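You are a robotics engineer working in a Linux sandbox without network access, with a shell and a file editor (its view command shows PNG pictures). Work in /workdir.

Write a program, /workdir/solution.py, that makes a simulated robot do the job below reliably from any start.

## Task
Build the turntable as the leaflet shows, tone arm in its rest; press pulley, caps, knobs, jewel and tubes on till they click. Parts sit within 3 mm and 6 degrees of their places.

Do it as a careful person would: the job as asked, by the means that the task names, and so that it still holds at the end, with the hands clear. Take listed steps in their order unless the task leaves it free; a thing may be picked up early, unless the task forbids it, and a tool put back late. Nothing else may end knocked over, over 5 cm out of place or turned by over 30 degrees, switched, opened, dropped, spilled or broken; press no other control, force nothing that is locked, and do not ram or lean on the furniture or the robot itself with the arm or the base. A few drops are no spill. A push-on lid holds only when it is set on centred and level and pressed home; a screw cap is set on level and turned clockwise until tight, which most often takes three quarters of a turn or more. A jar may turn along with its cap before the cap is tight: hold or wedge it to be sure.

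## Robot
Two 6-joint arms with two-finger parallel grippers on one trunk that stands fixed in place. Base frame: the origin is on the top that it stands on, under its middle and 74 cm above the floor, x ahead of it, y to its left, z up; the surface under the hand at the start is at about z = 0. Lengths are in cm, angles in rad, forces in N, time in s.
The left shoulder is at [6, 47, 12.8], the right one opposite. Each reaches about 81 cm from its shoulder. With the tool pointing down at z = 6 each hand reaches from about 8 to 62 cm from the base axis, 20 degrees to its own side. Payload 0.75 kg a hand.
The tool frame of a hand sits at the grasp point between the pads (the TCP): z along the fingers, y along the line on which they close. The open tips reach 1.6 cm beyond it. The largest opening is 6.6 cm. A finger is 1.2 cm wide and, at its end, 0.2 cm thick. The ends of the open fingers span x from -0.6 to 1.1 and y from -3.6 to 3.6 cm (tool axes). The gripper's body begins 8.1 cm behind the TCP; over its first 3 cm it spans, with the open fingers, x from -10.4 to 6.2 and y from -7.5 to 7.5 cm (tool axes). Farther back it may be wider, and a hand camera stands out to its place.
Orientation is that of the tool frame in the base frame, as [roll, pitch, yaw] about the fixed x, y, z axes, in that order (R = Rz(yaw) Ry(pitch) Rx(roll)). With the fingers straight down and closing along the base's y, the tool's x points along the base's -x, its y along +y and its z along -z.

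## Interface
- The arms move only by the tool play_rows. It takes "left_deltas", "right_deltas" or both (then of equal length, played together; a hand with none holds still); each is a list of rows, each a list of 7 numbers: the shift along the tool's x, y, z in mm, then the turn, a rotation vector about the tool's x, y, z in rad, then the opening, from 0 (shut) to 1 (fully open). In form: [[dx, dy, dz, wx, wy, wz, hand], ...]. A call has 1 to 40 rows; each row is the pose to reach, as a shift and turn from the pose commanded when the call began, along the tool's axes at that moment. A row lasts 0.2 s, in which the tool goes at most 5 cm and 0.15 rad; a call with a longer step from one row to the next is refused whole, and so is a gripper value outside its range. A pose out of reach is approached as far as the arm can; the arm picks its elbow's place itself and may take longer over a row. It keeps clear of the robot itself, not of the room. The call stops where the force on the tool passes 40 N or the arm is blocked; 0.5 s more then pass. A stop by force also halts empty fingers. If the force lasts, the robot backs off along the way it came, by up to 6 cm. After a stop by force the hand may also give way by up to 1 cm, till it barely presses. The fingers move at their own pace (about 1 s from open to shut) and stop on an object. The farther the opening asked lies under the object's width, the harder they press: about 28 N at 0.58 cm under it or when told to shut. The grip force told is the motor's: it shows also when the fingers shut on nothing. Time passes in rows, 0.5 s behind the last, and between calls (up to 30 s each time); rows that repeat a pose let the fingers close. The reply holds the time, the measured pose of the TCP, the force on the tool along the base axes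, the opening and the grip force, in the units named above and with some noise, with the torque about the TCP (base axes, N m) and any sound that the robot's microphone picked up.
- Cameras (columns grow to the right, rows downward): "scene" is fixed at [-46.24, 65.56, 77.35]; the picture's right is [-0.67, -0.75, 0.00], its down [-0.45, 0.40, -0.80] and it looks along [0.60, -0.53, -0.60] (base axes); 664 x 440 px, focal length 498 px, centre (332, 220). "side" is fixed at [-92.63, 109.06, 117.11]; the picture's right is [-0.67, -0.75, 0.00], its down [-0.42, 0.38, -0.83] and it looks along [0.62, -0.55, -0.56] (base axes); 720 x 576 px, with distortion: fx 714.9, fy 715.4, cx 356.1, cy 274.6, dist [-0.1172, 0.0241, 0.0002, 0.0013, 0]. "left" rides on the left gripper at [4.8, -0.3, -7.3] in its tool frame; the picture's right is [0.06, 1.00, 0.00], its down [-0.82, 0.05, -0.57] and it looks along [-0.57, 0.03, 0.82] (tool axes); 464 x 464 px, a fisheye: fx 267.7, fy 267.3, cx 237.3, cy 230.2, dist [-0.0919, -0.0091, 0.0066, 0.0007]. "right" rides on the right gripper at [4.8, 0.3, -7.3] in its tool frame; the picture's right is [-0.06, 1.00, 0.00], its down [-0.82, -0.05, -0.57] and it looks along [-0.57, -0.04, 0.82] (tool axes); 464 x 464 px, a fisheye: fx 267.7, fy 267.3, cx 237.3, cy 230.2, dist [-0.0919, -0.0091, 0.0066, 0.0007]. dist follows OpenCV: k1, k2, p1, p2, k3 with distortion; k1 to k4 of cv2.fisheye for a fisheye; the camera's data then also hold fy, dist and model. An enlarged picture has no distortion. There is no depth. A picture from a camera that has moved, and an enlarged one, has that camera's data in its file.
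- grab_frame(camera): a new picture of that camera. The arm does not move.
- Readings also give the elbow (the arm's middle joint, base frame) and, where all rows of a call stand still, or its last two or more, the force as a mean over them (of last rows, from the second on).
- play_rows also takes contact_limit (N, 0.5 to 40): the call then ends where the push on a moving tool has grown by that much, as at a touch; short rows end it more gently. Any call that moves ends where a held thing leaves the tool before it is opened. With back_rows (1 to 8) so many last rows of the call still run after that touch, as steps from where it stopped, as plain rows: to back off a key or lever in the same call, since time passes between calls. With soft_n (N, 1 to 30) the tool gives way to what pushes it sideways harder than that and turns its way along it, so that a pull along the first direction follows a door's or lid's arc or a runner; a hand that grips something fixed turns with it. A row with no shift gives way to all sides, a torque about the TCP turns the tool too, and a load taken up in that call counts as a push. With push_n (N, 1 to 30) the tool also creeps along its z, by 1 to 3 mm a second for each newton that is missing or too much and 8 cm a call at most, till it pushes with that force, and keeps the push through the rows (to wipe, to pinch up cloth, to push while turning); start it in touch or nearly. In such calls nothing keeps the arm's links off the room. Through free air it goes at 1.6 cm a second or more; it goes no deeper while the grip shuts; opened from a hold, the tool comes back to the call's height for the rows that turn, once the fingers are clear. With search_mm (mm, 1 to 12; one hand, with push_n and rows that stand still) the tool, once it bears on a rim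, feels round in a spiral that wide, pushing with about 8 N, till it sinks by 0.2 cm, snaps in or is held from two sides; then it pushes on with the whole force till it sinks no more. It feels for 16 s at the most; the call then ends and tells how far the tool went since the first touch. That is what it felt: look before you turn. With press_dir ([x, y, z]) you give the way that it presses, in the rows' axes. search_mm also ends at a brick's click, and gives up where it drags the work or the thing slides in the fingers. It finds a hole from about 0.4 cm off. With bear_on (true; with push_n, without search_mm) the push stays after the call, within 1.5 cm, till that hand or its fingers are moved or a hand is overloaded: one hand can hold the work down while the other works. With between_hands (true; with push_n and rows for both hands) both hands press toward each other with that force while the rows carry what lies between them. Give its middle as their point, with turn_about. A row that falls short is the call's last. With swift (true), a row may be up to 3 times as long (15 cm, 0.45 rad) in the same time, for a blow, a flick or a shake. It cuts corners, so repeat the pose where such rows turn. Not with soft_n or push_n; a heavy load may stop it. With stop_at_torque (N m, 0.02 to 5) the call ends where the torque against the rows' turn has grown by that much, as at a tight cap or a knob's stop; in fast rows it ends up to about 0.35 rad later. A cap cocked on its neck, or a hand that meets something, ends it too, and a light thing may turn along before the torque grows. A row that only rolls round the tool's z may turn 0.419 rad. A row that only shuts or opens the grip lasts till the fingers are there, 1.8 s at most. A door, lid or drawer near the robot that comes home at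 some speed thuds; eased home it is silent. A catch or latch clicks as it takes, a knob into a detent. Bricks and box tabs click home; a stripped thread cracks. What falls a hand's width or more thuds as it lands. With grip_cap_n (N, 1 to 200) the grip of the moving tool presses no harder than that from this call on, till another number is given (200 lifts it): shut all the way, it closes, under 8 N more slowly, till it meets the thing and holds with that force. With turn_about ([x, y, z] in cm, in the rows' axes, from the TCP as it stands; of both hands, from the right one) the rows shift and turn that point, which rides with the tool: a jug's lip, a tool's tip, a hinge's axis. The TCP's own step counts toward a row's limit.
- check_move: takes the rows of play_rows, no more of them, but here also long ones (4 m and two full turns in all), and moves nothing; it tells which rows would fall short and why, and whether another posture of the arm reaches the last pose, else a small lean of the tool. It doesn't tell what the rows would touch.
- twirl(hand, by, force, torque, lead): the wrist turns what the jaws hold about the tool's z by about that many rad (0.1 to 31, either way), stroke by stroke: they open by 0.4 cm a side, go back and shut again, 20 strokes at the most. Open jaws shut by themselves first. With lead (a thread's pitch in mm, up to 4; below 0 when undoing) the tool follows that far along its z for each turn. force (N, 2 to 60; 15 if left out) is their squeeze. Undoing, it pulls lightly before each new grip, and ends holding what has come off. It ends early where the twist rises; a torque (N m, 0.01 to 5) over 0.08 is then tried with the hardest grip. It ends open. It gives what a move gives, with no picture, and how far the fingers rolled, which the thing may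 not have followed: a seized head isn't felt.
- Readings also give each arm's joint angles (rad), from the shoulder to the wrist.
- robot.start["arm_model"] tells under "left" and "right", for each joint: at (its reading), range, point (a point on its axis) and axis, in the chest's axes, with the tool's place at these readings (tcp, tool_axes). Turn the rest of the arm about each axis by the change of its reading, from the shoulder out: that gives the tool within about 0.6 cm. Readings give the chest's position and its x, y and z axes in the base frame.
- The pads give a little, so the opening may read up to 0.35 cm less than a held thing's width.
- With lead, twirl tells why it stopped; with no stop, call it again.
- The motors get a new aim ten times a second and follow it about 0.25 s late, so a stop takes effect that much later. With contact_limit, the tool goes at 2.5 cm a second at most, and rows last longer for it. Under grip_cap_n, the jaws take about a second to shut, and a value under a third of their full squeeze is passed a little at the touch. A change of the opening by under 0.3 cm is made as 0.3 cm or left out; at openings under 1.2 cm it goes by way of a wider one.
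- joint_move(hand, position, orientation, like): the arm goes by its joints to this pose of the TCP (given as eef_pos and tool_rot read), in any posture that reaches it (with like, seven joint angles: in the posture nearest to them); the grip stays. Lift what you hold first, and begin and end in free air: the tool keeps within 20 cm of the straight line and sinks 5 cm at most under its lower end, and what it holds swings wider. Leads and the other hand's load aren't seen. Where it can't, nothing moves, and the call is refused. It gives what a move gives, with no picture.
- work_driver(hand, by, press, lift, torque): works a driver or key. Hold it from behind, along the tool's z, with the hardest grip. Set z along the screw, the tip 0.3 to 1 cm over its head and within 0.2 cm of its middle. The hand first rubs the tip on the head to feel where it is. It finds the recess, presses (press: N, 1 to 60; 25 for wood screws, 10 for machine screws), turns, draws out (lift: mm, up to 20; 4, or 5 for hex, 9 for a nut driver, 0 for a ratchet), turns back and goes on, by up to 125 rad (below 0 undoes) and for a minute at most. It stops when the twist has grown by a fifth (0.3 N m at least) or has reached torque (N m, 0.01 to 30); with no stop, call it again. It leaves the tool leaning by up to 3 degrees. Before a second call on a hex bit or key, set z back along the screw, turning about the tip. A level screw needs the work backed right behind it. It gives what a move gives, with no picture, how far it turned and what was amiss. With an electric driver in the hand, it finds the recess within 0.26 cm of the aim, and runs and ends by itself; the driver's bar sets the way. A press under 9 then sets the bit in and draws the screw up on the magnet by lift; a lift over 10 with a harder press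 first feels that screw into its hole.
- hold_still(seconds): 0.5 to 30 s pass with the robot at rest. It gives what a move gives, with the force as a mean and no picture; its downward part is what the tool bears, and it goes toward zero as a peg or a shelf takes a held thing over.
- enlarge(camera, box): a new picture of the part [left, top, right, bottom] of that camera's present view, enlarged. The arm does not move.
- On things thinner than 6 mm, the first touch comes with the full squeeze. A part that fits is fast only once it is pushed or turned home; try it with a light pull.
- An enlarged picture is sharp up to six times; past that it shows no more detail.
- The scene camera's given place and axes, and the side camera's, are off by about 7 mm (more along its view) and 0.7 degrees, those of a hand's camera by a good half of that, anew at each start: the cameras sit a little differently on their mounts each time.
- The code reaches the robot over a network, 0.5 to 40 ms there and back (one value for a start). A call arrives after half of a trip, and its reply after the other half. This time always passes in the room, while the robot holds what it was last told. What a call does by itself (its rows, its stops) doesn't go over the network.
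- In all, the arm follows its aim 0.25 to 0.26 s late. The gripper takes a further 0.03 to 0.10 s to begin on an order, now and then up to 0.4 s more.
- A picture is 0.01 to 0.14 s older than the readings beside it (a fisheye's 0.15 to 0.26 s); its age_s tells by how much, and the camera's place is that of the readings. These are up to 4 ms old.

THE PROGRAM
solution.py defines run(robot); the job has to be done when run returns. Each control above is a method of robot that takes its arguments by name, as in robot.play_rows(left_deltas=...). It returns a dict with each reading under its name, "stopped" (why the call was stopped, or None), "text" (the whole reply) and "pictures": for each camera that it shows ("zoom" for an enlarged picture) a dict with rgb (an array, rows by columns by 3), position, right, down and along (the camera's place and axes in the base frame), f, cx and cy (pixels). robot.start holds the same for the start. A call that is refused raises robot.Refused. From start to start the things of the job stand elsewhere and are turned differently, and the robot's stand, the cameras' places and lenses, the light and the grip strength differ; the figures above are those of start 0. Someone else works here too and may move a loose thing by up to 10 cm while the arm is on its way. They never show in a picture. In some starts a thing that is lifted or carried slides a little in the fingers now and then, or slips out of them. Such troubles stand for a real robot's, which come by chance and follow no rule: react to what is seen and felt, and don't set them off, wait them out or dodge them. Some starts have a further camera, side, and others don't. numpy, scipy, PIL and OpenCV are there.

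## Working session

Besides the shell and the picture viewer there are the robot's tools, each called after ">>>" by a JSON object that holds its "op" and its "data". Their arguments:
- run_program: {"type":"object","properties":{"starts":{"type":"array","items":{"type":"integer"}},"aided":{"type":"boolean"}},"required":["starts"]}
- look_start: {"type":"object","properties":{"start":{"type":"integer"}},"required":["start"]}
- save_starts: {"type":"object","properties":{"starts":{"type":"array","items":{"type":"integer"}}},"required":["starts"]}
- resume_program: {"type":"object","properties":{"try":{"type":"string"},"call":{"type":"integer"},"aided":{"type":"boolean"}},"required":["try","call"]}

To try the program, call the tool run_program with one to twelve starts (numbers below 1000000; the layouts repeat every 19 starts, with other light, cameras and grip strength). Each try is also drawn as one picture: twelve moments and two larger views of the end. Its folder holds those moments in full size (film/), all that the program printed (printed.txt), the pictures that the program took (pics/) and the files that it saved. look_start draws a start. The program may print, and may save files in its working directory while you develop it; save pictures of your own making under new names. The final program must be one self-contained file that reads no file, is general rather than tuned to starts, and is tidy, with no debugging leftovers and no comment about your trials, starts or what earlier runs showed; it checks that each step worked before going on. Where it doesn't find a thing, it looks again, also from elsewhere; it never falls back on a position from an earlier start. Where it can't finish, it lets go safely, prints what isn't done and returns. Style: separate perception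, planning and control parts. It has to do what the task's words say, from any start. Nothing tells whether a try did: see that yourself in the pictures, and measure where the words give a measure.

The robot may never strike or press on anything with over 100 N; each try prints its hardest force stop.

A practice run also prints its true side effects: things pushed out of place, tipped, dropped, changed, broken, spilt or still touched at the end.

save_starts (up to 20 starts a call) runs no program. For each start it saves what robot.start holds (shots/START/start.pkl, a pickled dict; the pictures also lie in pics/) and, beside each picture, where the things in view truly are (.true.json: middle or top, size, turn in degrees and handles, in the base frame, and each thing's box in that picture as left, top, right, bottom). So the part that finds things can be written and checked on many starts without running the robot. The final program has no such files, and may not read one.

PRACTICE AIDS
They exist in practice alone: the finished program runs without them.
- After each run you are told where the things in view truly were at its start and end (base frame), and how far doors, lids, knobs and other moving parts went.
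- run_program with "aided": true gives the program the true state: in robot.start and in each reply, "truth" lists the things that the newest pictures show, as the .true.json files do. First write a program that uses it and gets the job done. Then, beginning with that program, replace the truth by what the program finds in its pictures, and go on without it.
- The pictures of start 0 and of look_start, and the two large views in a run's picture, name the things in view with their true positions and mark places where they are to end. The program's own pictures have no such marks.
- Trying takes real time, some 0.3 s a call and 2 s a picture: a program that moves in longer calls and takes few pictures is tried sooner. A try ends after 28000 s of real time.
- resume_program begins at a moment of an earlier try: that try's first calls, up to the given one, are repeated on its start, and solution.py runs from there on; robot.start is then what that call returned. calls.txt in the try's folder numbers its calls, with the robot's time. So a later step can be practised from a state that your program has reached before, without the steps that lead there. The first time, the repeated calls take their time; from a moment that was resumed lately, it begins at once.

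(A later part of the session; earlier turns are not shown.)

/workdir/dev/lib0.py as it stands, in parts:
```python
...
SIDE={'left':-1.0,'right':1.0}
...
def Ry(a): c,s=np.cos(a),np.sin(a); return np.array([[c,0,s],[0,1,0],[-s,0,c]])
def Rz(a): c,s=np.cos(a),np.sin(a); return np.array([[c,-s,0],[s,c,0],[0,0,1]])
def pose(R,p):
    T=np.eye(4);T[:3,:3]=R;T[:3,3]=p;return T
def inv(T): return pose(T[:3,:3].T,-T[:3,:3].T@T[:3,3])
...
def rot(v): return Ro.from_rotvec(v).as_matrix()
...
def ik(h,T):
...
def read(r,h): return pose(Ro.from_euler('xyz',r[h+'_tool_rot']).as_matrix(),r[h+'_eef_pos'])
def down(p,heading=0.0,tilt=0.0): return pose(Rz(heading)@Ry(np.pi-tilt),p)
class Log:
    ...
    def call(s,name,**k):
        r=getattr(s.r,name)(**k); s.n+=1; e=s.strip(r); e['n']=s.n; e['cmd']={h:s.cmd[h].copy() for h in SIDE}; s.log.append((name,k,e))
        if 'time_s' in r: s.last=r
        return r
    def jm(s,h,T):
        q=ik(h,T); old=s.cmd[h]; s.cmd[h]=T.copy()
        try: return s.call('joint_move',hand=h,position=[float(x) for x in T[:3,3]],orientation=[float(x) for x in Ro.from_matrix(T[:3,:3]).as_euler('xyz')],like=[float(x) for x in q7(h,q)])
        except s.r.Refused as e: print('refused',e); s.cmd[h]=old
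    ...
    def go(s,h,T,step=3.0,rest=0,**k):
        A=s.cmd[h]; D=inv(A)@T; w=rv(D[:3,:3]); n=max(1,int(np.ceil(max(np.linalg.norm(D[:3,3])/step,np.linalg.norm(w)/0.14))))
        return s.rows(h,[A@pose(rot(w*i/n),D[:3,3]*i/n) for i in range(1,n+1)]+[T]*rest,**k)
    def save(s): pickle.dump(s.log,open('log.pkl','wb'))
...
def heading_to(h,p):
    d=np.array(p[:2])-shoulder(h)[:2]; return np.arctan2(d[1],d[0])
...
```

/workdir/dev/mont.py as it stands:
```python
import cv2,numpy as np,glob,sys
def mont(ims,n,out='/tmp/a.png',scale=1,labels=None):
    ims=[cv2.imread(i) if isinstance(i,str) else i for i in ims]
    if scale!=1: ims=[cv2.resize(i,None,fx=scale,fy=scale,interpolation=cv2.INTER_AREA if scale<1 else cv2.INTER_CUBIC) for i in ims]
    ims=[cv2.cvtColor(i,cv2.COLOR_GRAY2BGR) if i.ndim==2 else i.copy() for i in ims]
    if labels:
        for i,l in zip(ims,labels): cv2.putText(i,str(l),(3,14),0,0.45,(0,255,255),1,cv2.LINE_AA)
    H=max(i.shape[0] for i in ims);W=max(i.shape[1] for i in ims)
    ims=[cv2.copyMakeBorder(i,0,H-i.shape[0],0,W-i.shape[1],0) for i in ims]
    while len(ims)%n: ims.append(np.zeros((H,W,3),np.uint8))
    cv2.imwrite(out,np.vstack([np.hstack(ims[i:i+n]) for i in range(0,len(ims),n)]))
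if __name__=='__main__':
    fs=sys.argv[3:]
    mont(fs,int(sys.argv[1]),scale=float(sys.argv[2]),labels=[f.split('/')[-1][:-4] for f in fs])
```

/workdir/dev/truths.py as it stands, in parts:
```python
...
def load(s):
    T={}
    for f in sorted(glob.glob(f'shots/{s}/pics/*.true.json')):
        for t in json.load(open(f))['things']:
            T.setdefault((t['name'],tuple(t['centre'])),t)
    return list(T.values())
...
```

View /tmp/a.png

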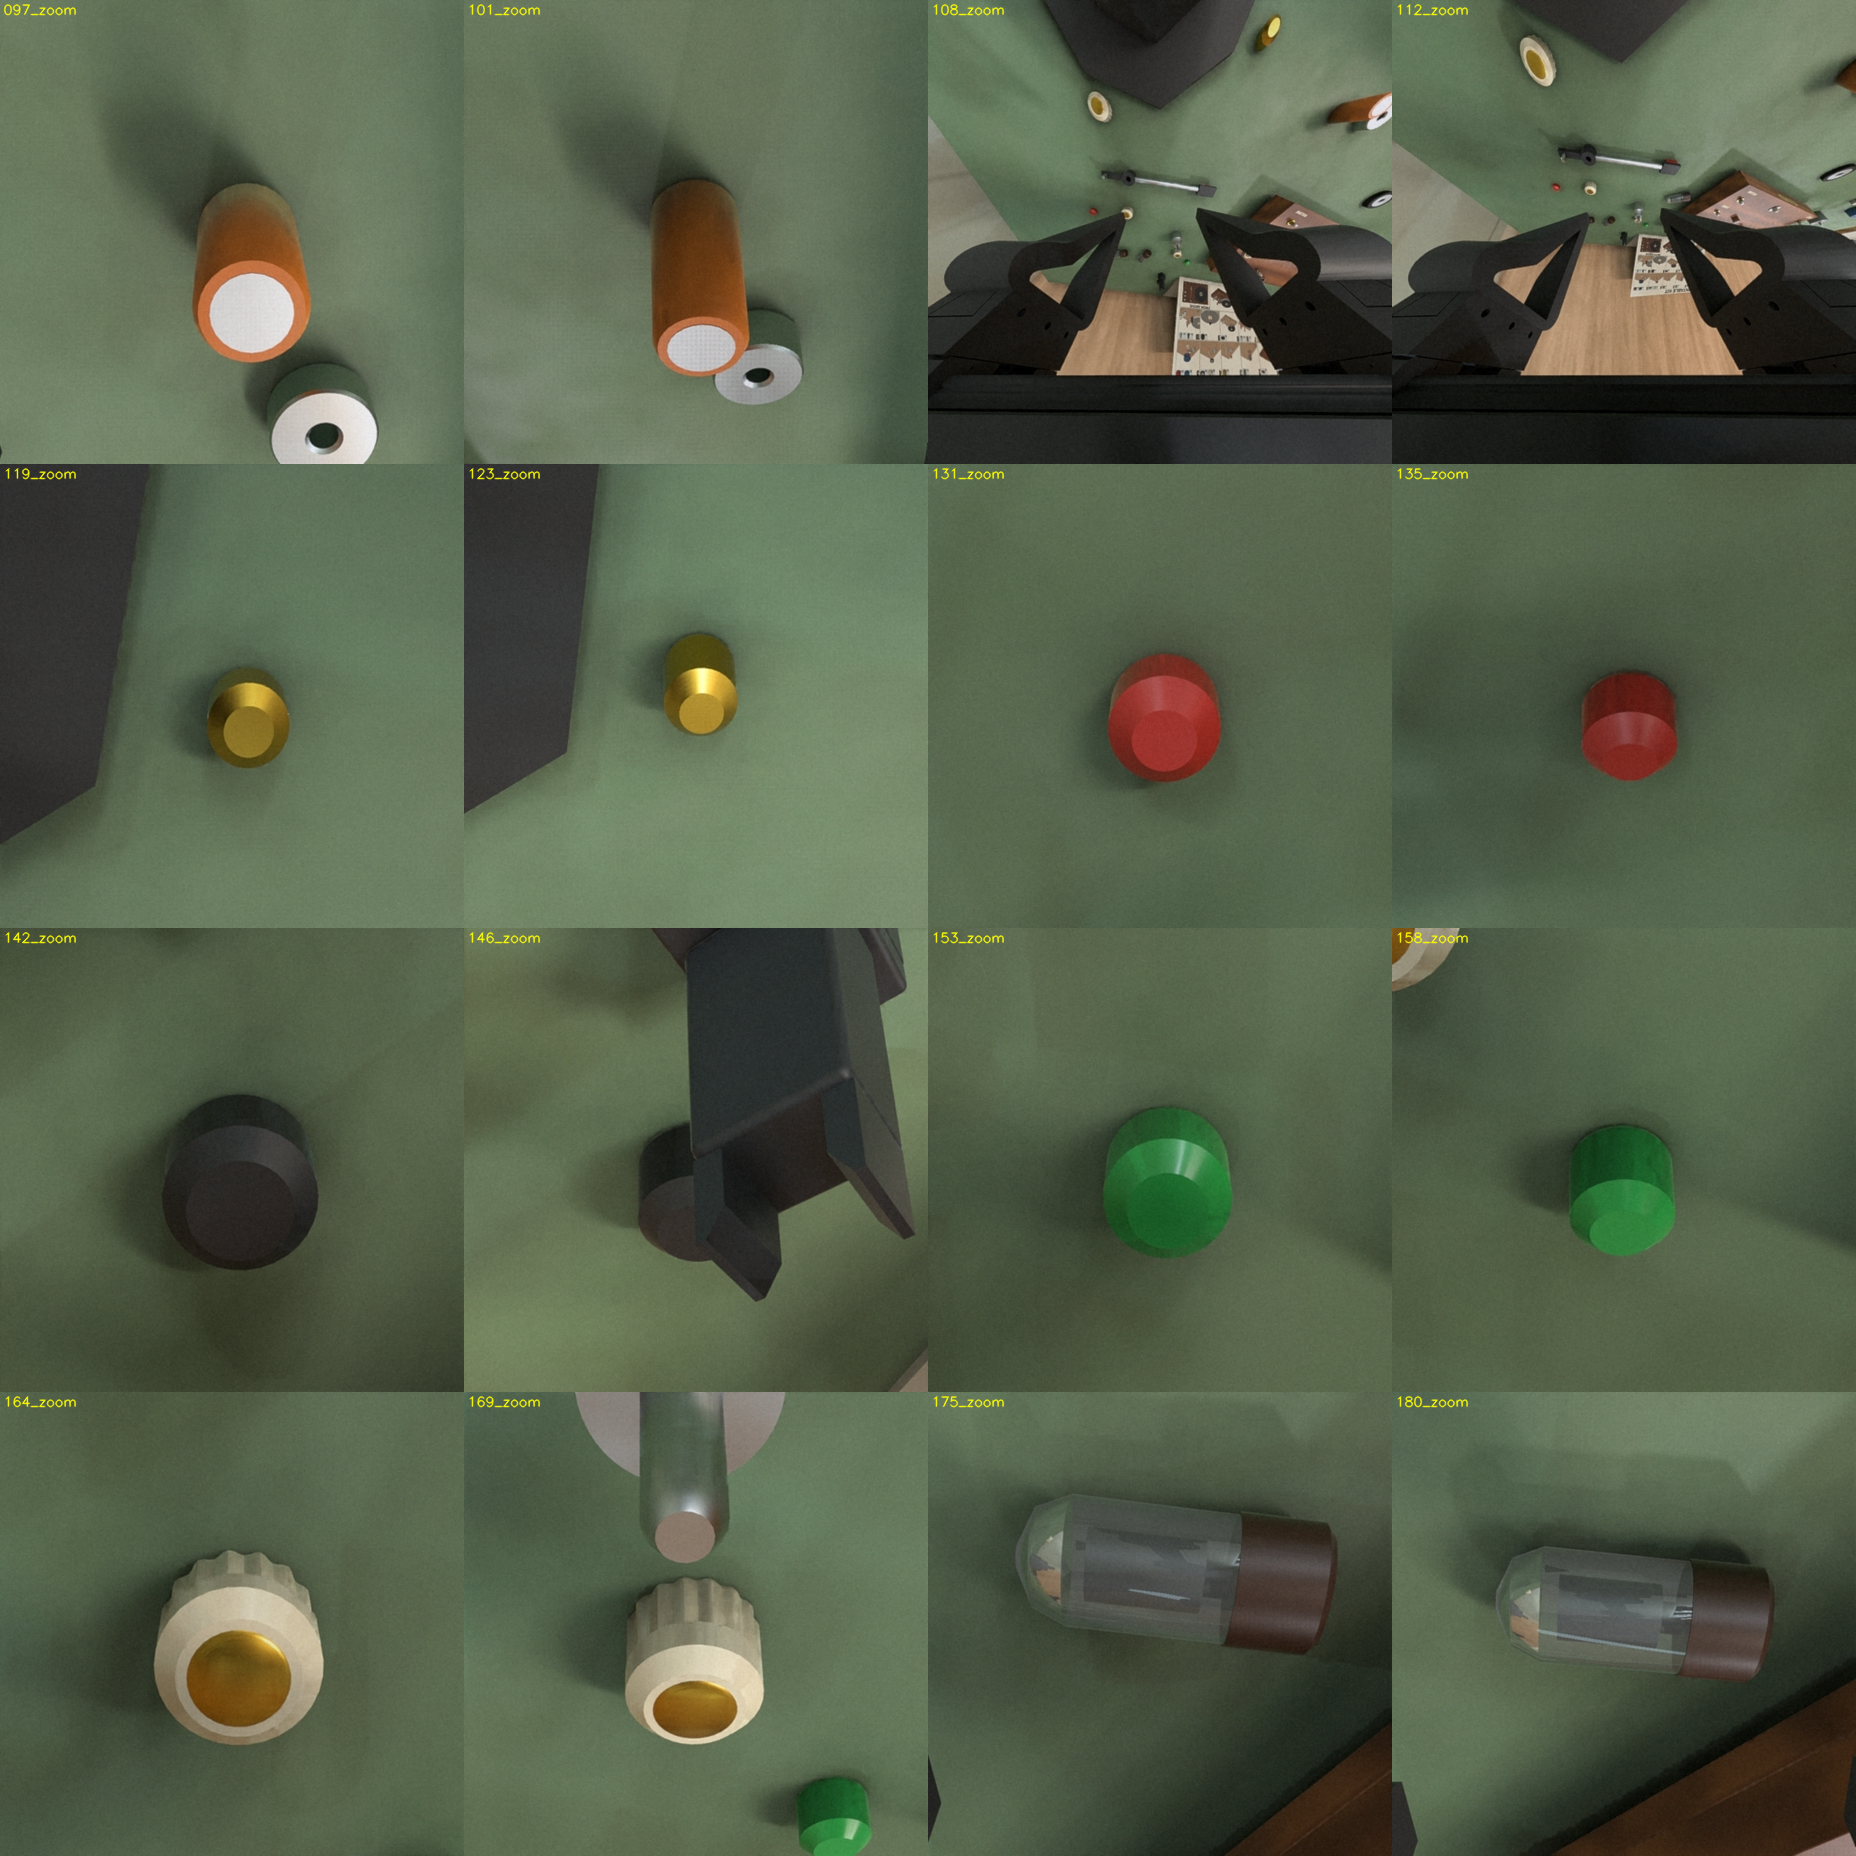

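```bash
cd /workdir; cat >> dev/lib0.py <<'E'
def load_run(d):
    import glob
    log=pickle.load(open(d+'/log.pkl','rb')); fs={}
    for f in sorted(glob.glob(d+'/pics/*.png'),key=lambda f:int(f.split('/')[-1].split('_')[0])): fs.setdefault(f.split('_')[-1][:-4],[]).append(f)
    for n,k,r in log:
        for c,p in r['pictures'].items(): p['file']=fs[c].pop(0)
    return log
E
cat > /tmp/tri.py <<'E'
import sys; sys.path.insert(0,'dev')
from lib0 import *
from scipy.optimize import least_squares
obs={3:dict(BL=(0,315,42),well=(0,228,224),idler=(0,293,148),spin=(0,347,145),speed=(0,20,307),FL=(1,114,209),lamp=(1,571,375),cap=(2,366,168),pillar=(2,434,245),peg=(3,481,162),vol=(3,592,354),BR=(4,518,207),r0=(4,403,192),r1=(4,344,257),r2=(4,283,322),FR=(5,384,384),tone=(5,424,177)),
1:dict(BL=(0,168,18),well=(0,283,268),idler=(0,314,200),spin=(0,415,223),cap=(0,624,36),FL=(1,177,307),speed=(1,223,231),pillar=(2,481,215),lamp=(3,319,249),peg=(3,424,98),tone=(3,618,97),vol=(3,626,209),BR=(4,459,100),r0=(4,386,160),r1=(4,394,255),r2=(4,400,351),FR=(5,477,314))}
Z={};T0={}
for s in obs:
    log=load_run(f'runs/005_start{s}'); Z[s]=[r['pictures']['zoom'] for n,k,r in log if n=='enlarge']
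    t=log[0][2]['truth'][0]; c=Z[s][0]
    T0[s]=inv(pose(np.stack([c['right'],c['down'],c['along']],1),c['position']))@pose(Rz(np.radians(t['yaw'])),[*t['centre'][:2],4])
fix=dict(BL=(-17,11,0),FL=(-17,-11,0),BR=(17,11,0),FR=(17,-11,0)); free=[k for k in obs[3] if k not in fix]
def pr(s,x,P,i):
    T=T0[s]@pose(rot(x[:3]),x[3:]); p=T[:3,:3]@P+T[:3,3]; c=Z[s][i]; return np.array([c['f']*p[0]/p[2]+c['cx'],c['f']*p[1]/p[2]+c['cy']])
def res(x):
    P=dict(fix); P.update(zip(free,x[12:].reshape(-1,3))); o=[]
    for j,s in enumerate(obs):
        for k,(i,u,v) in obs[s].items(): o+=list(pr(s,x[6*j:6*j+6],P[k],i)-[u,v])
    return np.array(o)
r=least_squares(res,np.zeros(12+3*len(free))); print(np.abs(r.fun).max(),r.x[:12].round(3))
for k,p in zip(free,r.x[12:].reshape(-1,3)): print(k,p.round(2))
P=dict(zip(free,r.x[12:].reshape(-1,3)))
for nm,xy,i,uv in [('shoulder',P['idler'],0,(295,186)),('nut',P['speed'],0,(22,326)),('boxbottom',(-17,-11),1,(127,287)),('seam',(-17,-11),1,(786,260)),('disc',P['lamp'],1,(572,394))]:
    q=least_squares(lambda z:pr(3,r.x[:6],[xy[0],xy[1],z[0]],i)-(uv[0]%664,uv[1]),[0.]); print(nm,q.x.round(2),q.fun.round(1))
E
python3 /tmp/tri.py
```

```text
0.8890571780411278 [ 1.400e-02  7.000e-03  1.600e-02 -1.468e+00  8.460e-01  7.960e-01
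  3.000e-03  3.000e-03 -1.000e-03 -2.840e-01  1.223e+00 -6.500e-02]
well [-12.82   0.49   0.05]
idler [-11.15   2.43   3.09]
spin [-7.06  0.51  6.37]
speed [-14.93  -8.33   1.24]
lamp [ 1.75 -9.07  1.14]
cap [1.22 8.82 1.1 ]
pillar [6.18 5.51 2.33]
peg [ 6.18 -3.46  1.65]
vol [13.78 -8.25  1.27]
r0 [13.8   8.46  0.86]
r1 [13.82  4.56  0.8 ]
r2 [13.79  0.68  0.81]
tone [13.78 -3.81  1.28]
shoulder [1.34] [ 0.3 -0. ]
nut [0.36] [ 0.9 -0.1]
boxbottom [-3.76] [-0.3  0.1]
seam [-2.43] [ 0.1 -0. ]
disc [0.26] [-0.6  0. ]
```

```bash
mkdir -p /workdir/src; cd /workdir; cat > src/10_geometry.py <<'E'
# =============================================================================
# Geometry: poses, and the two kinds of solid that everything is described with
# =============================================================================

UP = np.array([0.0, 0.0, 1.0])


def rot(vector):
    return Rotation.from_rotvec(vector).as_matrix()


def rotvec(matrix):
    return Rotation.from_matrix(matrix).as_rotvec()


def rot_y(angle):
    c, s = math.cos(angle), math.sin(angle)
    return np.array([[c, 0.0, s], [0.0, 1.0, 0.0], [-s, 0.0, c]])


def rot_z(angle):
    c, s = math.cos(angle), math.sin(angle)
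    return np.array([[c, -s, 0.0], [s, c, 0.0], [0.0, 0.0, 1.0]])


def pose(position=(0.0, 0.0, 0.0), rotation=None):
    T = np.eye(4)
    T[:3, 3] = position
    if rotation is not None:
        T[:3, :3] = rotation
    return T


def inverse(T):
    return pose(-T[:3, :3].T @ T[:3, 3], T[:3, :3].T)


def apply(T, points):
    return np.asarray(points, float) @ T[:3, :3].T + T[:3, 3]


def shifted(T, shift):
    return pose(T[:3, 3] + shift, T[:3, :3])


def nudged(T, step):
    """T shifted by step[:3] and turned about its own origin by step[3:], both in the outer axes."""
    return pose(T[:3, 3] + step[:3], rot(step[3:]) @ T[:3, :3])


def difference(T, origin):
    """The step that nudges `origin` into T."""
    return np.concatenate([T[:3, 3] - origin[:3, 3], rotvec(T[:3, :3] @ origin[:3, :3].T)])


def unit(vector):
    return vector / (np.linalg.norm(vector, axis=-1, keepdims=True) + 1e-12)


def wrap(angle):
    return (angle + math.pi) % (2 * math.pi) - math.pi


def yaw_of(T):
    return math.atan2(T[1, 0], T[0, 0])


def turn_between(a, b):
    """The shortest rotation that takes direction a to direction b."""
    axis = np.cross(a, b)
    return rot(unit(axis) * math.atan2(np.linalg.norm(axis), np.dot(a, b)))


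def sample_line(a, b, spacing):
    count = max(2, int(np.linalg.norm(b - a) / spacing))
    share = (np.arange(count)[:, None] + 0.5) / count
    return a + share * (b - a), np.tile(unit(b - a), (count, 1))


def sample_circle(radius, z, spacing):
    count = max(10, int(2 * math.pi * radius / spacing))
    angle = np.arange(count) * 2 * math.pi / count
    c, s = np.cos(angle), np.sin(angle)
    return np.stack([radius * c, radius * s, np.full(count, z)], 1), np.stack([-s, c, 0 * s], 1)


class Lathe:
    """A turned solid. `profile` runs up its outside as (radius, height); `rings` are further visible circles."""

    def __init__(self, profile, rings=(), at=None):
        self.profile = np.array(profile, float)
        self.rings = [*map(tuple, self.profile[self.profile[:, 0] > 0]), *rings]
        self.at = np.eye(4) if at is None else at
        self.radius = self.profile[:, 0].max()
        self.foot, self.top = self.profile[0, 1], self.profile[-1, 1]
        self.cones = [(a, b) for a, b in zip(self.profile, self.profile[1:]) if b[1] > a[1]]
        self.centre = apply(self.at, [0, 0, (self.foot + self.top) / 2])
        self.extent = math.hypot(self.radius, (self.top - self.foot) / 2)

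    def edges(self, eye, spacing):
        """Points and tangents along all creases and along the outline as seen from `eye`."""
        eye = apply(inverse(self.at), eye)
        pieces = [sample_circle(r, z, spacing) for r, z in self.rings]
        away, bearing = math.hypot(eye[0], eye[1]), math.atan2(eye[1], eye[0])
        for (r0, z0), (r1, z1) in self.cones:
            level = r0 + (r1 - r0) * (eye[2] - z0) / (z1 - z0)
            if abs(level) < away and math.hypot(r1 - r0, z1 - z0) > 2 * spacing:
                for angle in bearing + np.array([-1, 1]) * math.acos(level / away):
                    out = np.array([math.cos(angle), math.sin(angle), 0.0])
                    pieces.append(sample_line(out * r0 + UP * z0, out * r1 + UP * z1, spacing))
        points, tangents = map(np.concatenate, zip(*pieces))
        return apply(self.at, points), tangents @ self.at[:3, :3].T

    def hides(self, eye, points, skin=0.012):
        """For each point, whether this solid lies between it and the eye."""
        back = inverse(self.at)
        p = apply(back, points)
        d = apply(back, eye) - p
        dz = np.where(np.abs(d[:, 2]) < 1e-9, 1e-9, d[:, 2])
        hidden = np.zeros(len(p), bool)
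        for (r0, z0), (r1, z1) in self.cones:
            ta, tb = (z0 + skin / 4 - p[:, 2]) / dz, (z1 - skin / 4 - p[:, 2]) / dz
            lo, hi = np.maximum(np.minimum(ta, tb), 0.0), np.minimum(np.maximum(ta, tb), 1.0)
            slope = (r1 - r0) / (z1 - z0)
            r, dr = r0 - skin + slope * (p[:, 2] - z0), slope * dz
            a = d[:, 0] ** 2 + d[:, 1] ** 2 - dr ** 2
            b = p[:, 0] * d[:, 0] + p[:, 1] * d[:, 1] - r * dr
            c = p[:, 0] ** 2 + p[:, 1] ** 2 - r ** 2
            for t in (lo, hi, np.clip(-b / np.maximum(a, 1e-9), lo, hi)):
                hidden |= (lo < hi) & ((a * t + 2 * b) * t + c < 0)
        return hidden

    def distance(self, points):
        """Signed distance from the solid, taken as a stack of cylinders."""
        p = apply(inverse(self.at), points)
        radial = np.hypot(p[..., 0], p[..., 1])
        nearest = np.inf
        for (r0, z0), (r1, z1) in self.cones:
            out, off = radial - max(r0, r1), np.maximum(z0 - p[..., 2], p[..., 2] - z1)
            gap = np.hypot(np.maximum(out, 0), np.maximum(off, 0)) + np.minimum(np.maximum(out, off), 0)
            nearest = np.minimum(nearest, gap)
        return nearest

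    def surface(self, spacing):
        """Points spread over the side and the ends."""
        heights = np.linspace(self.foot, self.top, int((self.top - self.foot) / spacing) + 2)
        circles = [(np.interp(z, self.profile[:, 1], self.profile[:, 0]), z) for z in heights]
        circles += [(r, self.foot) for r in np.arange(0, self.profile[0, 0], spacing)]
        return apply(self.at, np.concatenate([sample_circle(r, z, spacing)[0] for r, z in circles]))


class Block:
    """A convex solid with the given corners."""

    def __init__(self, corners):
        self.corners = np.array(corners, float)
        hull = ConvexHull(self.corners)
        self.planes = hull.equations[np.unique(hull.equations.round(6), axis=0, return_index=True)[1]]
        self.creases = [np.delete(simplex, k) for i, simplex in enumerate(hull.simplices)
                        for k, j in enumerate(hull.neighbors[i])
                        if i < j and hull.equations[i, :3] @ hull.equations[j, :3] < 0.97]
        self.centre = (self.corners.min(0) + self.corners.max(0)) / 2
        self.extent = np.linalg.norm(self.corners - self.centre, axis=1).max()

    def edges(self, eye, spacing):
        pieces = [sample_line(self.corners[i], self.corners[j], spacing) for i, j in self.creases]
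        return tuple(map(np.concatenate, zip(*pieces)))

    def hides(self, eye, points, skin=0.012):
        height = points @ self.planes[:, :3].T + self.planes[:, 3] + skin
        rate = (eye - points) @ self.planes[:, :3].T
        t = -height / np.where(np.abs(rate) < 1e-9, 1e-9, rate)
        return np.where(rate <= -1e-9, t, 0.0).max(1).clip(0) < np.where(rate > -1e-9, t, 1.0).min(1).clip(None, 1)

    def distance(self, points):
        """Signed distance from the farthest face plane: never more than the true distance."""
        return (points @ self.planes[:, :3].T + self.planes[:, 3]).max(-1)

    def surface(self, spacing):
        low, high = self.corners.min(0), self.corners.max(0)
        axes = [np.linspace(a, b, int((b - a) / spacing) + 2) for a, b in zip(low, high)]
        grid = np.stack(np.meshgrid(*axes), -1).reshape(-1, 3)
        depth = self.distance(grid)
        return np.concatenate([self.corners, self.edges(None, spacing)[0], grid[(depth < 1e-6) & (depth > -spacing / 2)]])


def box(x, y, z):
    return Block(list(itertools.product(x, y, z)))


def post(x, y, profile, rings=()):
    return Lathe(profile, rings, pose((x, y, 0.0)))


def hidden_by(solids, eye, points):
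    """For each point, whether any of the solids hides it from the eye."""
    hidden = np.zeros(len(points), bool)
    rays = unit(points - eye)
    for solid in solids:
        to_centre = solid.centre - eye
        near = ~hidden & (to_centre @ to_centre - (rays @ to_centre) ** 2 < solid.extent ** 2)
        if near.any():
            hidden[near] = solid.hides(eye, points[near])
    return hidden


def visible_edges(solids, eye, spacing):
    points, tangents = map(np.concatenate, zip(*[solid.edges(eye, spacing) for solid in solids]))
    seen = ~hidden_by(solids, eye, points)
    return points[seen], tangents[seen]


E
cat > src/00_head.py <<'E'
import itertools
import math
from dataclasses import dataclass, field

import cv2
import numpy as np
from scipy.optimize import least_squares, linear_sum_assignment
from scipy.spatial import ConvexHull
from scipy.spatial.transform import Rotation

E
cat > src/30_picture.py <<'E'
# =============================================================================
# Perception: pictures, and fitting known shapes to their edges
# =============================================================================

class Picture:
    """One picture with its lens. Points are given in the camera's frame (right, down, along)."""

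    def __init__(self, data):
        self.rgb = np.asarray(data["rgb"], np.float32)
        self.size = np.array(self.rgb.shape[1::-1])
        self.focal = np.array([data["f"], data.get("fy", data["f"])])
        self.centre = np.array([data["cx"], data["cy"]]) + PIXEL_ORIGIN
        self.fisheye = np.array(data["dist"]) if data.get("model") == "fisheye" else None
        self.smooth = cv2.GaussianBlur(self.rgb, (0, 0), 0.9)

    def project(self, points):
        if self.fisheye is None:
            return points[..., :2] / np.maximum(points[..., 2:], 1e-3) * self.focal + self.centre
        radial = np.linalg.norm(points[..., :2], axis=-1, keepdims=True) + 1e-12
        return points[..., :2] / radial * self.bend(np.arctan2(radial, points[..., 2:])) * self.focal + self.centre

    def bend(self, angle):
        k, a = self.fisheye, angle * angle
        return angle * (1 + a * (k[0] + a * (k[1] + a * (k[2] + a * k[3]))))

    def rays(self, pixels):
        """Unit directions through the given pixels."""
        flat = (np.asarray(pixels, float) - self.centre) / self.focal
        if self.fisheye is None:
            return unit(np.concatenate([flat, np.ones_like(flat[..., :1])], -1))
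        table = np.linspace(0, 1.6, 400)
        angle = np.interp(np.linalg.norm(flat, axis=-1, keepdims=True), self.bend(table), table)
        return np.concatenate([unit(flat) * np.sin(angle), np.cos(angle)], -1)

    def shows(self, points, margin=3.0):
        pixels = self.project(points)
        inside = np.all((pixels > margin) & (pixels < self.size - 1 - margin), -1) & (points[..., 2] > 0.5)
        if self.fisheye is not None:
            inside &= np.linalg.norm(pixels - self.centre, axis=-1) < FISHEYE_RADIUS - margin
        return inside

    def scale(self, point):
        """Pixels per cm at a point."""
        return self.focal[0] / (np.linalg.norm(point) if self.fisheye is not None else max(point[2], 1.0))

    def colours(self, pixels, image=None):
        """Colours at an array of pixels with two leading dimensions."""
        return cv2.remap(self.smooth if image is None else image, np.asarray(pixels, np.float32), None,
                         cv2.INTER_LINEAR, borderMode=cv2.BORDER_REPLICATE)

    def trace(self, points, tangents):
        """Pixels of edge points, and the edges' normals in the picture."""
        pixels = self.project(points)
        along = unit(self.project(points + 1e-3 * tangents) - pixels)
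        return pixels, np.stack([-along[..., 1], along[..., 0]], -1)

    def find_edges(self, pixels, normals, reach):
        """For each point, the offset along its normal of the likeliest edge, and that edge's clarity (0 to 1)."""
        steps = np.arange(-reach - 1.5, reach + 1.51, 0.5)
        across = pixels[:, None] + steps[:, None] * normals[:, None]
        aside = np.stack([normals[:, 1], -normals[:, 0]], 1)[:, None] * 1.5
        left, middle, right = (self.colours(across + side * aside) for side in (-1, 0, 1))
        profile = (left + middle + right) / 3
        slope = np.linalg.norm(profile[:, 2:] - profile[:, :-2], axis=2)
        askew = np.linalg.norm(right - left, axis=2)[:, 2:-2] / 3
        before, here, after = slope[:, :-2], slope[:, 1:-1], slope[:, 2:]
        strength = np.maximum(here - 1.5 * askew - EDGE_NOISE, 0) * ((here >= before) & (here > after))
        clarity = strength / (strength + EDGE_HALF)
        best = np.argmax(clarity * np.exp(-0.8 * (steps[2:-2] / reach) ** 2), axis=1)
        before, here, after, clarity = (a[np.arange(len(best)), best] for a in (before, here, after, clarity))
        fine = 0.25 * (before - after) / np.minimum(before - 2 * here + after, -1e-6)
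        return steps[2:-2][best] + np.clip(fine, -0.25, 0.25), clarity


PIXEL_ORIGIN = 0.0
FISHEYE_RADIUS = 250.0
EDGE_NOISE, EDGE_HALF = 1.5, 5.0


def edges_in(picture, solids, T, screens=(), pitch=4.0, most=900):
    """The edge points and tangents of `solids` (in their own frame) that show when they stand at T.

    `screens` lists (solids, pose) of other things that may stand in the way.
    """
    eye = inverse(T)[:3, 3]
    nearest = min((apply(T, solid.centre) for solid in solids), key=np.linalg.norm)
    points, tangents = visible_edges(solids, eye, max(pitch / picture.scale(nearest), 0.02))
    keep = picture.shows(apply(T, points))
    points, tangents = points[keep], tangents[keep]
    for others, at in screens:
        keep = ~hidden_by(others, inverse(at)[:3, 3], apply(inverse(at) @ T, points))
        points, tangents = points[keep], tangents[keep]
    keep = np.unique(np.linspace(0, len(points) - 1, min(most, len(points))).astype(int))
    return points[keep], tangents[keep]


@dataclass
class Fit:
    pose: np.ndarray          # of the thing, in the camera's frame
    information: np.ndarray   # what the edges alone tell about nudges of that pose
    support: float            # how clearly the expected edges were found, 0 to 1
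    count: int                # edge points that were looked for


def fit_edges(pictures, solids, start, prior, screens=(), reaches=(8, 5, 3, 2, 2), expected=None):
    """Move `solids` from pose `start` till their edges lie on those of the pictures (all from one viewpoint).

    `prior` is the information matrix that holds the pose near `expected`.
    """
    T, expected = start, start if expected is None else expected
    information, support, count = np.zeros((6, 6)), 0.0, 0
    for reach in reaches:
        found = []
        for picture in pictures:
            points, tangents = edges_in(picture, solids, T, screens)
            if len(points) > 5:
                pixels, normals = picture.trace(apply(T, points), tangents @ T[:3, :3].T)
                offsets, clarity = picture.find_edges(pixels, normals, reach)
                found.append((picture, points, normals, (pixels * normals).sum(1) + offsets, clarity))
        if not found:
            return Fit(T, np.zeros((6, 6)), 0.0, 0)

        def misses(at):
            return np.concatenate([(p.project(apply(at, points)) * normals).sum(1) - levels
                                   for p, points, normals, levels, _ in found])

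        clarity = np.concatenate([entry[4] for entry in found])
        miss = misses(T)
        slopes = np.stack([(misses(nudged(T, step)) - miss) / 1e-4 for step in 1e-4 * np.eye(6)], 1)
        pull, step = difference(expected, T), np.zeros(6)
        for width in (0.6 * reach, 0.4 * reach, 0.3 * reach, 0.25 * reach):
            weights = clarity ** 2 / (1 + ((miss + slopes @ step) / width) ** 2) ** 2 / (0.75 * reach) ** 2
            information = slopes.T @ (weights[:, None] * slopes)
            step = np.linalg.solve(information + prior, prior @ pull - slopes.T @ (weights * miss))
        T = nudged(T, step)
        support, count = float(np.mean(clarity * np.exp(-((miss + slopes @ step) / 1.2) ** 2))), len(miss)
    return Fit(T, information, support, count)


E
cat > dev/viz.py <<'E'
import sys; sys.path.insert(0,'/workdir/dev')
from mont import mont
import glob,pickle
def load_src(*names):
    fs=sorted(glob.glob('/workdir/src/*.py'))
    if names: fs=[f for f in fs if f.split('/')[-1][:2] in names]
    g={'__name__':'__main__'}
    for f in fs: exec(compile(open(f).read(),f,'exec'),g)
    return g
E
cat > dev/model0.py <<'E'
# parametric first models (dev)
PP=dict(wx=-12.8,wy=0.5,wr=1.88,wi=1.68,wz=0.04,ix=-11.13,iy=2.43,ir=0.5,ih=1.35,ipr=0.3,it=3.1,sx=-7.05,sy=0.5,sr=0.35,st=6.4,kx=-14.9,ky=-8.3,kr=0.3,kt=1.27,nr=0.6,nh=0.3,
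 lx=1.75,ly=-9.05,lr=0.92,lh=0.25,lpr=0.4,lt=1.15,cx=1.2,cy=8.8,cr=1.32,ci=1.17,cb=1.05,ch=1.1,px=6.2,py=5.5,pr=0.4,pt=2.3,gx=6.2,gy=-3.45,gw=0.3,gl=0.55,gh=1.5,tx=13.8,v1=-8.3,v2=-3.8,r0=8.45,r1=4.55,r2=0.65,rr=1.45,ri=1.2,rb=1.07,rh=0.8,bot=-3.8,cham=0.1,L=17.0,W=11.0)
def plinth0(p):
    globals().update({'_'+k:v for k,v in p.items()})
    pin=lambda r,z0,t:[(r,z0),(r,t-2*_cham),(r-_cham,t)]
    def nut(x,y): return Block([(x+_nr*np.cos(a),y+_nr*np.sin(a),z) for a in np.arange(6)*np.pi/3+np.pi/6 for z in (0,_nh)])
    S=[box((-_L,_L),(-_W,_W),(_bot,0)),
     post(_wx,_wy,[(_wr,0),(_wr,_wz)][1:]+[(0,_wz+.001)]),
     post(_ix,_iy,[(_ir,0),(_ir,_ih)]+pin(_ipr,_ih,_it)),
     post(_sx,_sy,pin(_sr,0,_st)),
     post(_lx,_ly,[(_lr,0),(_lr,_lh)]+pin(_lpr,_lh,_lt)),
     post(_cx,_cy,[(_cr,0),(_cr,_ch)],[(_ci,_ch),(_cb,_ch+.0001-0)][:1]),
     post(_px,_py,pin(_pr,0,_pt)),
     box((_gx-_gw,_gx+_gw),(_gy-_gl,_gy+_gl),(0,_gh))]
    for x,y in ((_kx,_ky),(_tx,_v1),(_tx,_v2)): S+=[nut(x,y),post(x,y,pin(_kr,_nh,_kt))]
    for y in (_r0,_r1,_r2): S.append(post(_tx,y,[(_rr,0),(_rr,_rh)],[(_ri,_rh)]))
    return S
def cam_pose(c): return pose(c['position'],Rotation.from_matrix(np.stack([c['right'],c['down'],c['along']],1)).as_matrix())
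def load_pic(c):
    c=dict(c); c['rgb']=cv2.imread(c['file'])[...,::-1] if 'file' in c else cv2.imdecode(c['png'],1)[...,::-1]; return Picture(c)
def draw(pic,items,s=1,screens=(),pitch=4):
    im=cv2.resize(pic.rgb[...,::-1].astype(np.uint8),None,fx=s,fy=s,interpolation=cv2.INTER_CUBIC)
    for k,(solids,T) in enumerate(items):
        P,_=edges_in(pic,solids,T,screens,pitch=pitch,most=3000)
        for u in pic.project(apply(T,P)):
            x,y=np.round((u+.5)*s-.5).astype(int); im[y,x]=[(255,255,0),(255,0,255),(0,255,255)][k%3]
    return im
E
cat > /tmp/t1.py <<'E'
exec(open('/workdir/dev/viz.py').read()); globals().update(load_src()); exec(open('/workdir/dev/model0.py').read())
import lib0,time
g=load_src(); 
S=plinth0(PP)
log=lib0.load_run('runs/005_start3'); t=log[0][2]['truth'][0]
Z=[r['pictures']['zoom'] for n,k,r in log if n=='enlarge']
T=inverse(cam_pose(Z[0]))@pose([*t['centre'][:2],4],rot_z(np.radians(t['yaw'])))@pose([-1.468,.846,.796],rot([.014,.007,.016]))
P=[load_pic(z) for z in Z]; t0=time.time()
f=fit_edges(P,S,T,np.eye(6)*.1); print(time.time()-t0,f.support,f.count,difference(f.pose,T))
mont([draw(p,[(S,f.pose)],1.5,pitch=3) for p in (P[1],P[5])],2)
E
python3 /tmp/t1.py
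```

```text
0.23333406448364258 0.5002276040423321 4845 [-0.00784269 -0.00983662 -0.11936386  0.00338744  0.00231241 -0.0023902 ]
```

View /tmp/a.png

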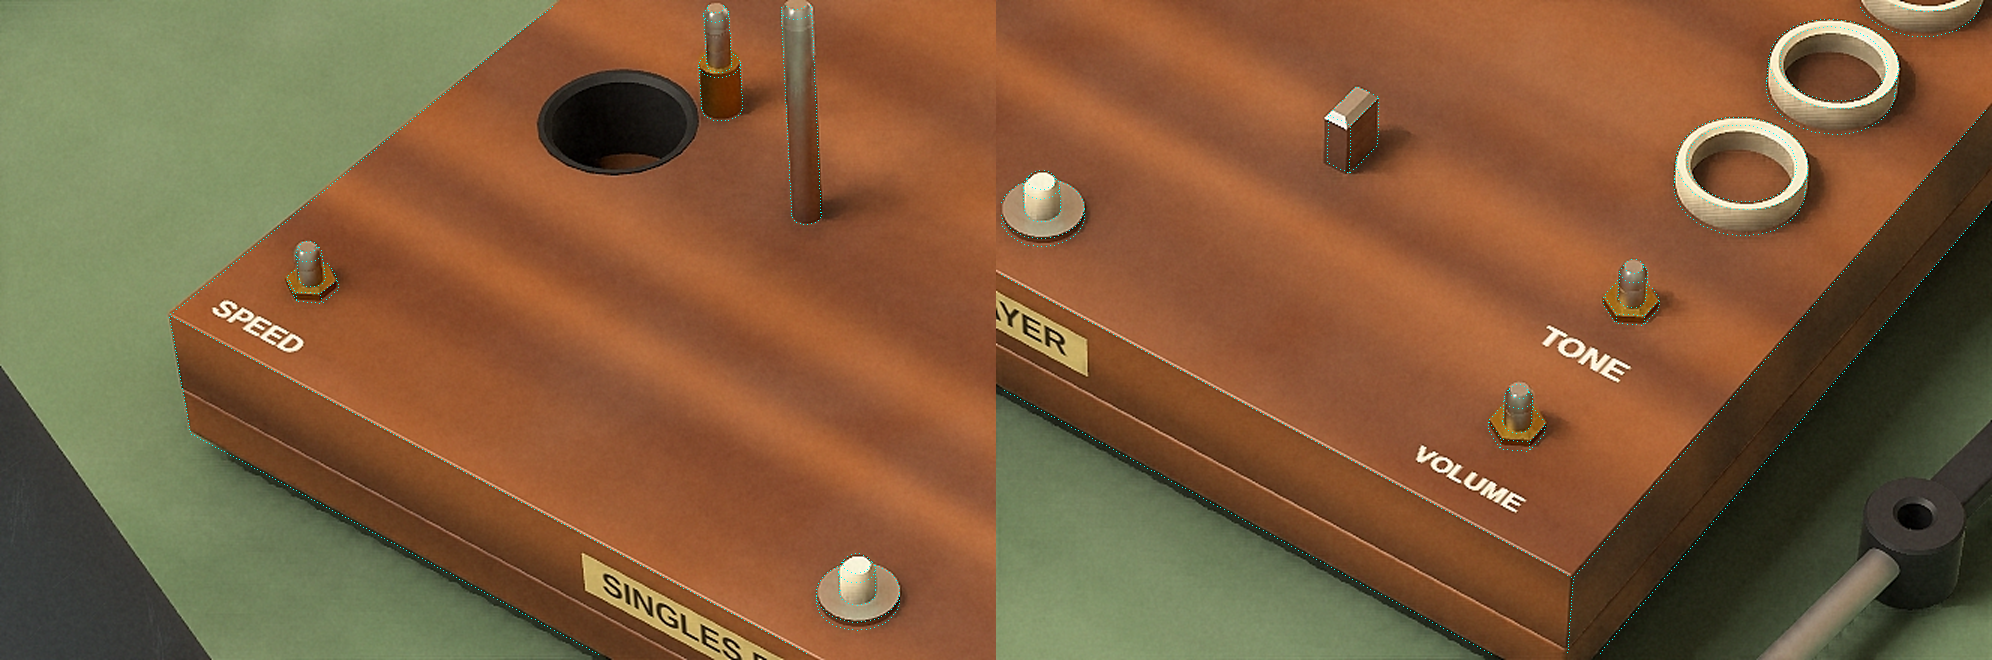

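```bash
cd /workdir; python3 - <<'E'
import sys; sys.path.insert(0,'dev')
from lib0 import *
log=load_run('runs/006_start1')
for n,k,r in log[1:5]: print(n,list(r['pictures']),[x for x in r if not x.startswith(('left','right'))])
E
ls runs/006_start1/pics | head -12 | tr '\n' ' '; head -12 runs/006_start1/calls.txt
cat > exp/e3.py <<'E'
def run(robot):
    L=Log(robot); rng=np.random.default_rng(int(robot.start['left_eef_pos'][0]*100))
    t=robot.start['truth'][0]; C=np.array([*t['centre'][:2],4.5]); Rp=Rz(np.radians(t['yaw']))
    park={'left':down([25,55,30]),'right':down([25,-55,30])}
    for h in SIDE: L.jm(h,park[h])
    for h in SIDE:
        c0=robot.start['pictures'][h]; TC=inv(read(robot.start,h))@pose(np.stack([c0['right'],c0['down'],c0['along']],1),c0['position'])
        n=0
        while n<40:
            p=np.array([rng.uniform(14,38),-SIDE[h]*rng.uniform(-8,36),rng.uniform(16,27)])
            T=pose(Rz(heading_to(h,p)+rng.uniform(-2.6,2.6))@Ry(np.pi-rng.uniform(-0.4,0.6)*(n%2)),p); q=ik(h,T)
            if q is None or q[1]>1.1 or q[2]<0.45 or abs(q[5])>2.9 or q[4]>2.1 or np.hypot(p[0],p[1])<20: continue
            K=T@TC; c=dict(c0,position=K[:3,3],right=K[:3,0],down=K[:3,1],along=K[:3,2])
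            G=np.array([C+Rp@[x,y,0] for x in np.linspace(-17,17,7) for y in np.linspace(-11,11,5)]); u=project(c,G)
            ok=(np.hypot(u[:,0]-237,u[:,1]-230)<225)&((u[:,1]<190)|((abs(u[:,0]-237)<80)&(u[:,1]<380)))
            if ok.mean()<0.6: continue
            if L.jm(h,T) is None: continue
            if n%3==0: L.go(h,pose(T[:3,:3],T[:3,3]+rng.normal(size=3)*0.8),rest=1)
            L.call('grab_frame',camera=h); n+=1
        p=np.array([30,-SIDE[h]*5,16.]); T=down(p,heading_to(h,p)); L.jm(h,T); L.call('grab_frame',camera=h)
        for ax in range(3):
            for d in [.2,.4,.6,.8,1.0,1.2,1.0,.8,.6,.4,.2,0]:
                U=T.copy(); U[:3,3]+=Rz(heading_to(h,p))[:,ax]*d; L.go(h,U); L.call('grab_frame',camera=h)
        L.jm(h,park[h])
    L.save()
E
cat dev/lib0.py exp/e3.py > solution.py
```

```text
joint_move [] ['stopped', 'text', 'time_s', 'chest position', 'chest axes', 'truth', 'pictures', 'n', 'cmd']
play_rows [] ['stopped', 'text', 'time_s', 'chest position', 'chest axes', 'truth', 'pictures', 'n', 'cmd']
play_rows [] ['stopped', 'text', 'time_s', 'chest position', 'chest axes', 'truth', 'pictures', 'n', 'cmd']
grab_frame ['left'] ['stopped', 'text', 'taken', 'truth', 'pictures', 'n', 'cmd']
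000_left.json 000_left.png 000_right.json 000_right.png 000_scene.json 000_scene.png 000_side.json 000_side.png 004_left.json 004_left.png 005_zoom.json 005_zoom.png 1 1.7 s joint_move
2 2.8 s play_rows
3 3.7 s play_rows
4 3.7 s grab_frame
5 3.7 s enlarge
6 5.0 s play_rows
7 6.0 s play_rows
8 6.0 s grab_frame
9 6.0 s enlarge
10 7.1 s play_rows
11 9.0 s joint_move
12 10.5 s play_rows
```

>>> {"op": "run_program", "data": {"starts": [1,14], "aided": true}}

```text
start 1: the program ran to its end; ended at 245 s after 340 calls; force stops 0; side effects: none; picture: runs/007_start1/film.png
truly, at the start (base frame, cm): turntable plinth middle [31.6, -2.3, 5.5], turned -92.0 degrees; motor middle [23.4, 26.9, 2.3], turned -127.0 degrees; idler wheel middle [14.6, 2.2, 0.5], turned 172.0 degrees; thrust bearing middle [16.2, 26.1, 0.6], turned -74.0 degrees; drive drum middle [16.9, 35.8, 1.3], turned 58.0 degrees; platter middle [41.1, 33.9, 1.9], turned -103.0 degrees; counterweight middle [8.5, -15.9, 0.7], turned 97.0 degrees; arm rest middle [55.0, -29.9, 2.9], turned -40.0 degrees; arm pillar middle [35.4, -32.5, 2.9], turned 100.0 degrees; capacitor middle [9.5, -20.4, 1.9], turned 125.0 degrees; tone arm middle [24.4, -40.0, 1.6], turned -171.0 degrees; motor pulley middle [8.4, -34.3, 0.7], turned 110.0 degrees; idler cap middle [34.4, -51.9, 0.6], turned 56.0 degrees; spindle cap middle [60.2, -29.3, 0.7], turned -126.0 degrees; lamp jewel middle [44.7, -24.7, 0.7], turned 111.0 degrees; plain knob middle [41.3, -29.6, 0.9], turned 76.0 degrees
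truly, at the end (base frame, cm): turntable plinth middle [31.6, -2.3, 5.5], turned -92.0 degrees; motor middle [23.4, 26.9, 2.3], turned -127.0 degrees; idler wheel middle [14.6, 2.2, 0.5], turned 172.0 degrees; thrust bearing middle [16.2, 26.1, 0.6], turned -74.0 degrees; drive drum middle [16.9, 35.8, 1.3], turned 58.0 degrees; platter middle [41.1, 33.9, 1.9], turned -103.0 degrees; counterweight middle [8.5, -15.9, 0.7], turned 97.0 degrees; arm rest middle [55.0, -29.9, 2.9], turned -40.0 degrees; arm pillar middle [35.4, -32.5, 2.9], turned 100.0 degrees; capacitor middle [9.5, -20.4, 1.9], turned 125.0 degrees; tone arm middle [24.4, -40.0, 1.6], turned -171.0 degrees; motor pulley middle [8.4, -34.3, 0.7], turned 110.0 degrees; idler cap middle [34.4, -51.9, 0.6], turned 56.0 degrees; spindle cap middle [60.2, -29.3, 0.7], turned -126.0 degrees; lamp jewel middle [44.7, -24.7, 0.7], turned 111.0 degrees; plain knob middle [41.3, -29.6, 0.9], turned 76.0 degrees

start 14: the program ran to its end; ended at 246 s after 340 calls; force stops 0; side effects: none; picture: runs/007_start14/film.png
truly, at the start (base frame, cm): turntable plinth middle [31.7, -2.1, 5.5], turned -89.0 degrees; motor middle [23.3, 18.4, 2.3], turned -179.0 degrees; idler wheel middle [14.3, 5.5, 0.5], turned -17.0 degrees; thrust bearing middle [32.3, 18.7, 0.6], turned 39.0 degrees; drive drum middle [28.4, 34.8, 1.3], turned -30.0 degrees; platter middle [48.2, 39.0, 1.9], turned 82.0 degrees; counterweight middle [32.5, -23.4, 0.7], turned 154.0 degrees; arm rest middle [43.0, -26.9, 2.9], turned -3.0 degrees; arm pillar middle [47.6, -13.8, 2.9], turned -141.0 degrees; capacitor middle [26.9, -58.2, 1.9], turned -158.0 degrees; tone arm middle [9.9, -17.1, 1.6], turned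 143.0 degrees; motor pulley middle [32.3, -29.5, 0.7], turned -8.0 degrees; idler cap middle [34.9, -52.9, 0.6], turned 2.0 degrees; spindle cap middle [42.6, -42.6, 0.7], turned -36.0 degrees; lamp jewel middle [4.7, -28.9, 0.7], turned 126.0 degrees; plain knob middle [30.3, -34.7, 0.9], turned -175.0 degrees
truly, at the end (base frame, cm): turntable plinth middle [31.7, -2.1, 5.5], turned -89.0 degrees; motor middle [23.3, 18.4, 2.3], turned -179.0 degrees; idler wheel middle [14.3, 5.5, 0.5], turned -17.0 degrees; thrust bearing middle [32.3, 18.7, 0.6], turned 39.0 degrees; drive drum middle [28.4, 34.8, 1.3], turned -30.0 degrees; platter middle [48.2, 39.0, 1.9], turned 82.0 degrees; counterweight middle [32.5, -23.4, 0.7], turned 154.0 degrees; arm rest middle [43.0, -26.9, 2.9], turned -3.0 degrees; arm pillar middle [47.6, -13.8, 2.9], turned -141.0 degrees; capacitor middle [26.9, -58.2, 1.9], turned -158.0 degrees; tone arm middle [9.9, -17.1, 1.6], turned 143.0 degrees; motor pulley middle [32.3, -29.5, 0.7], turned -8.0 degrees; idler cap middle [34.9, -52.9, 0.6], turned 2.0 degrees; spindle cap middle [42.6, -42.6, 0.7], turned -36.0 degrees; lamp jewel middle [4.7, -28.9, 0.7], turned 126.0 degrees; plain knob middle [30.3, -34.7, 0.9], turned -175.0 degrees
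```

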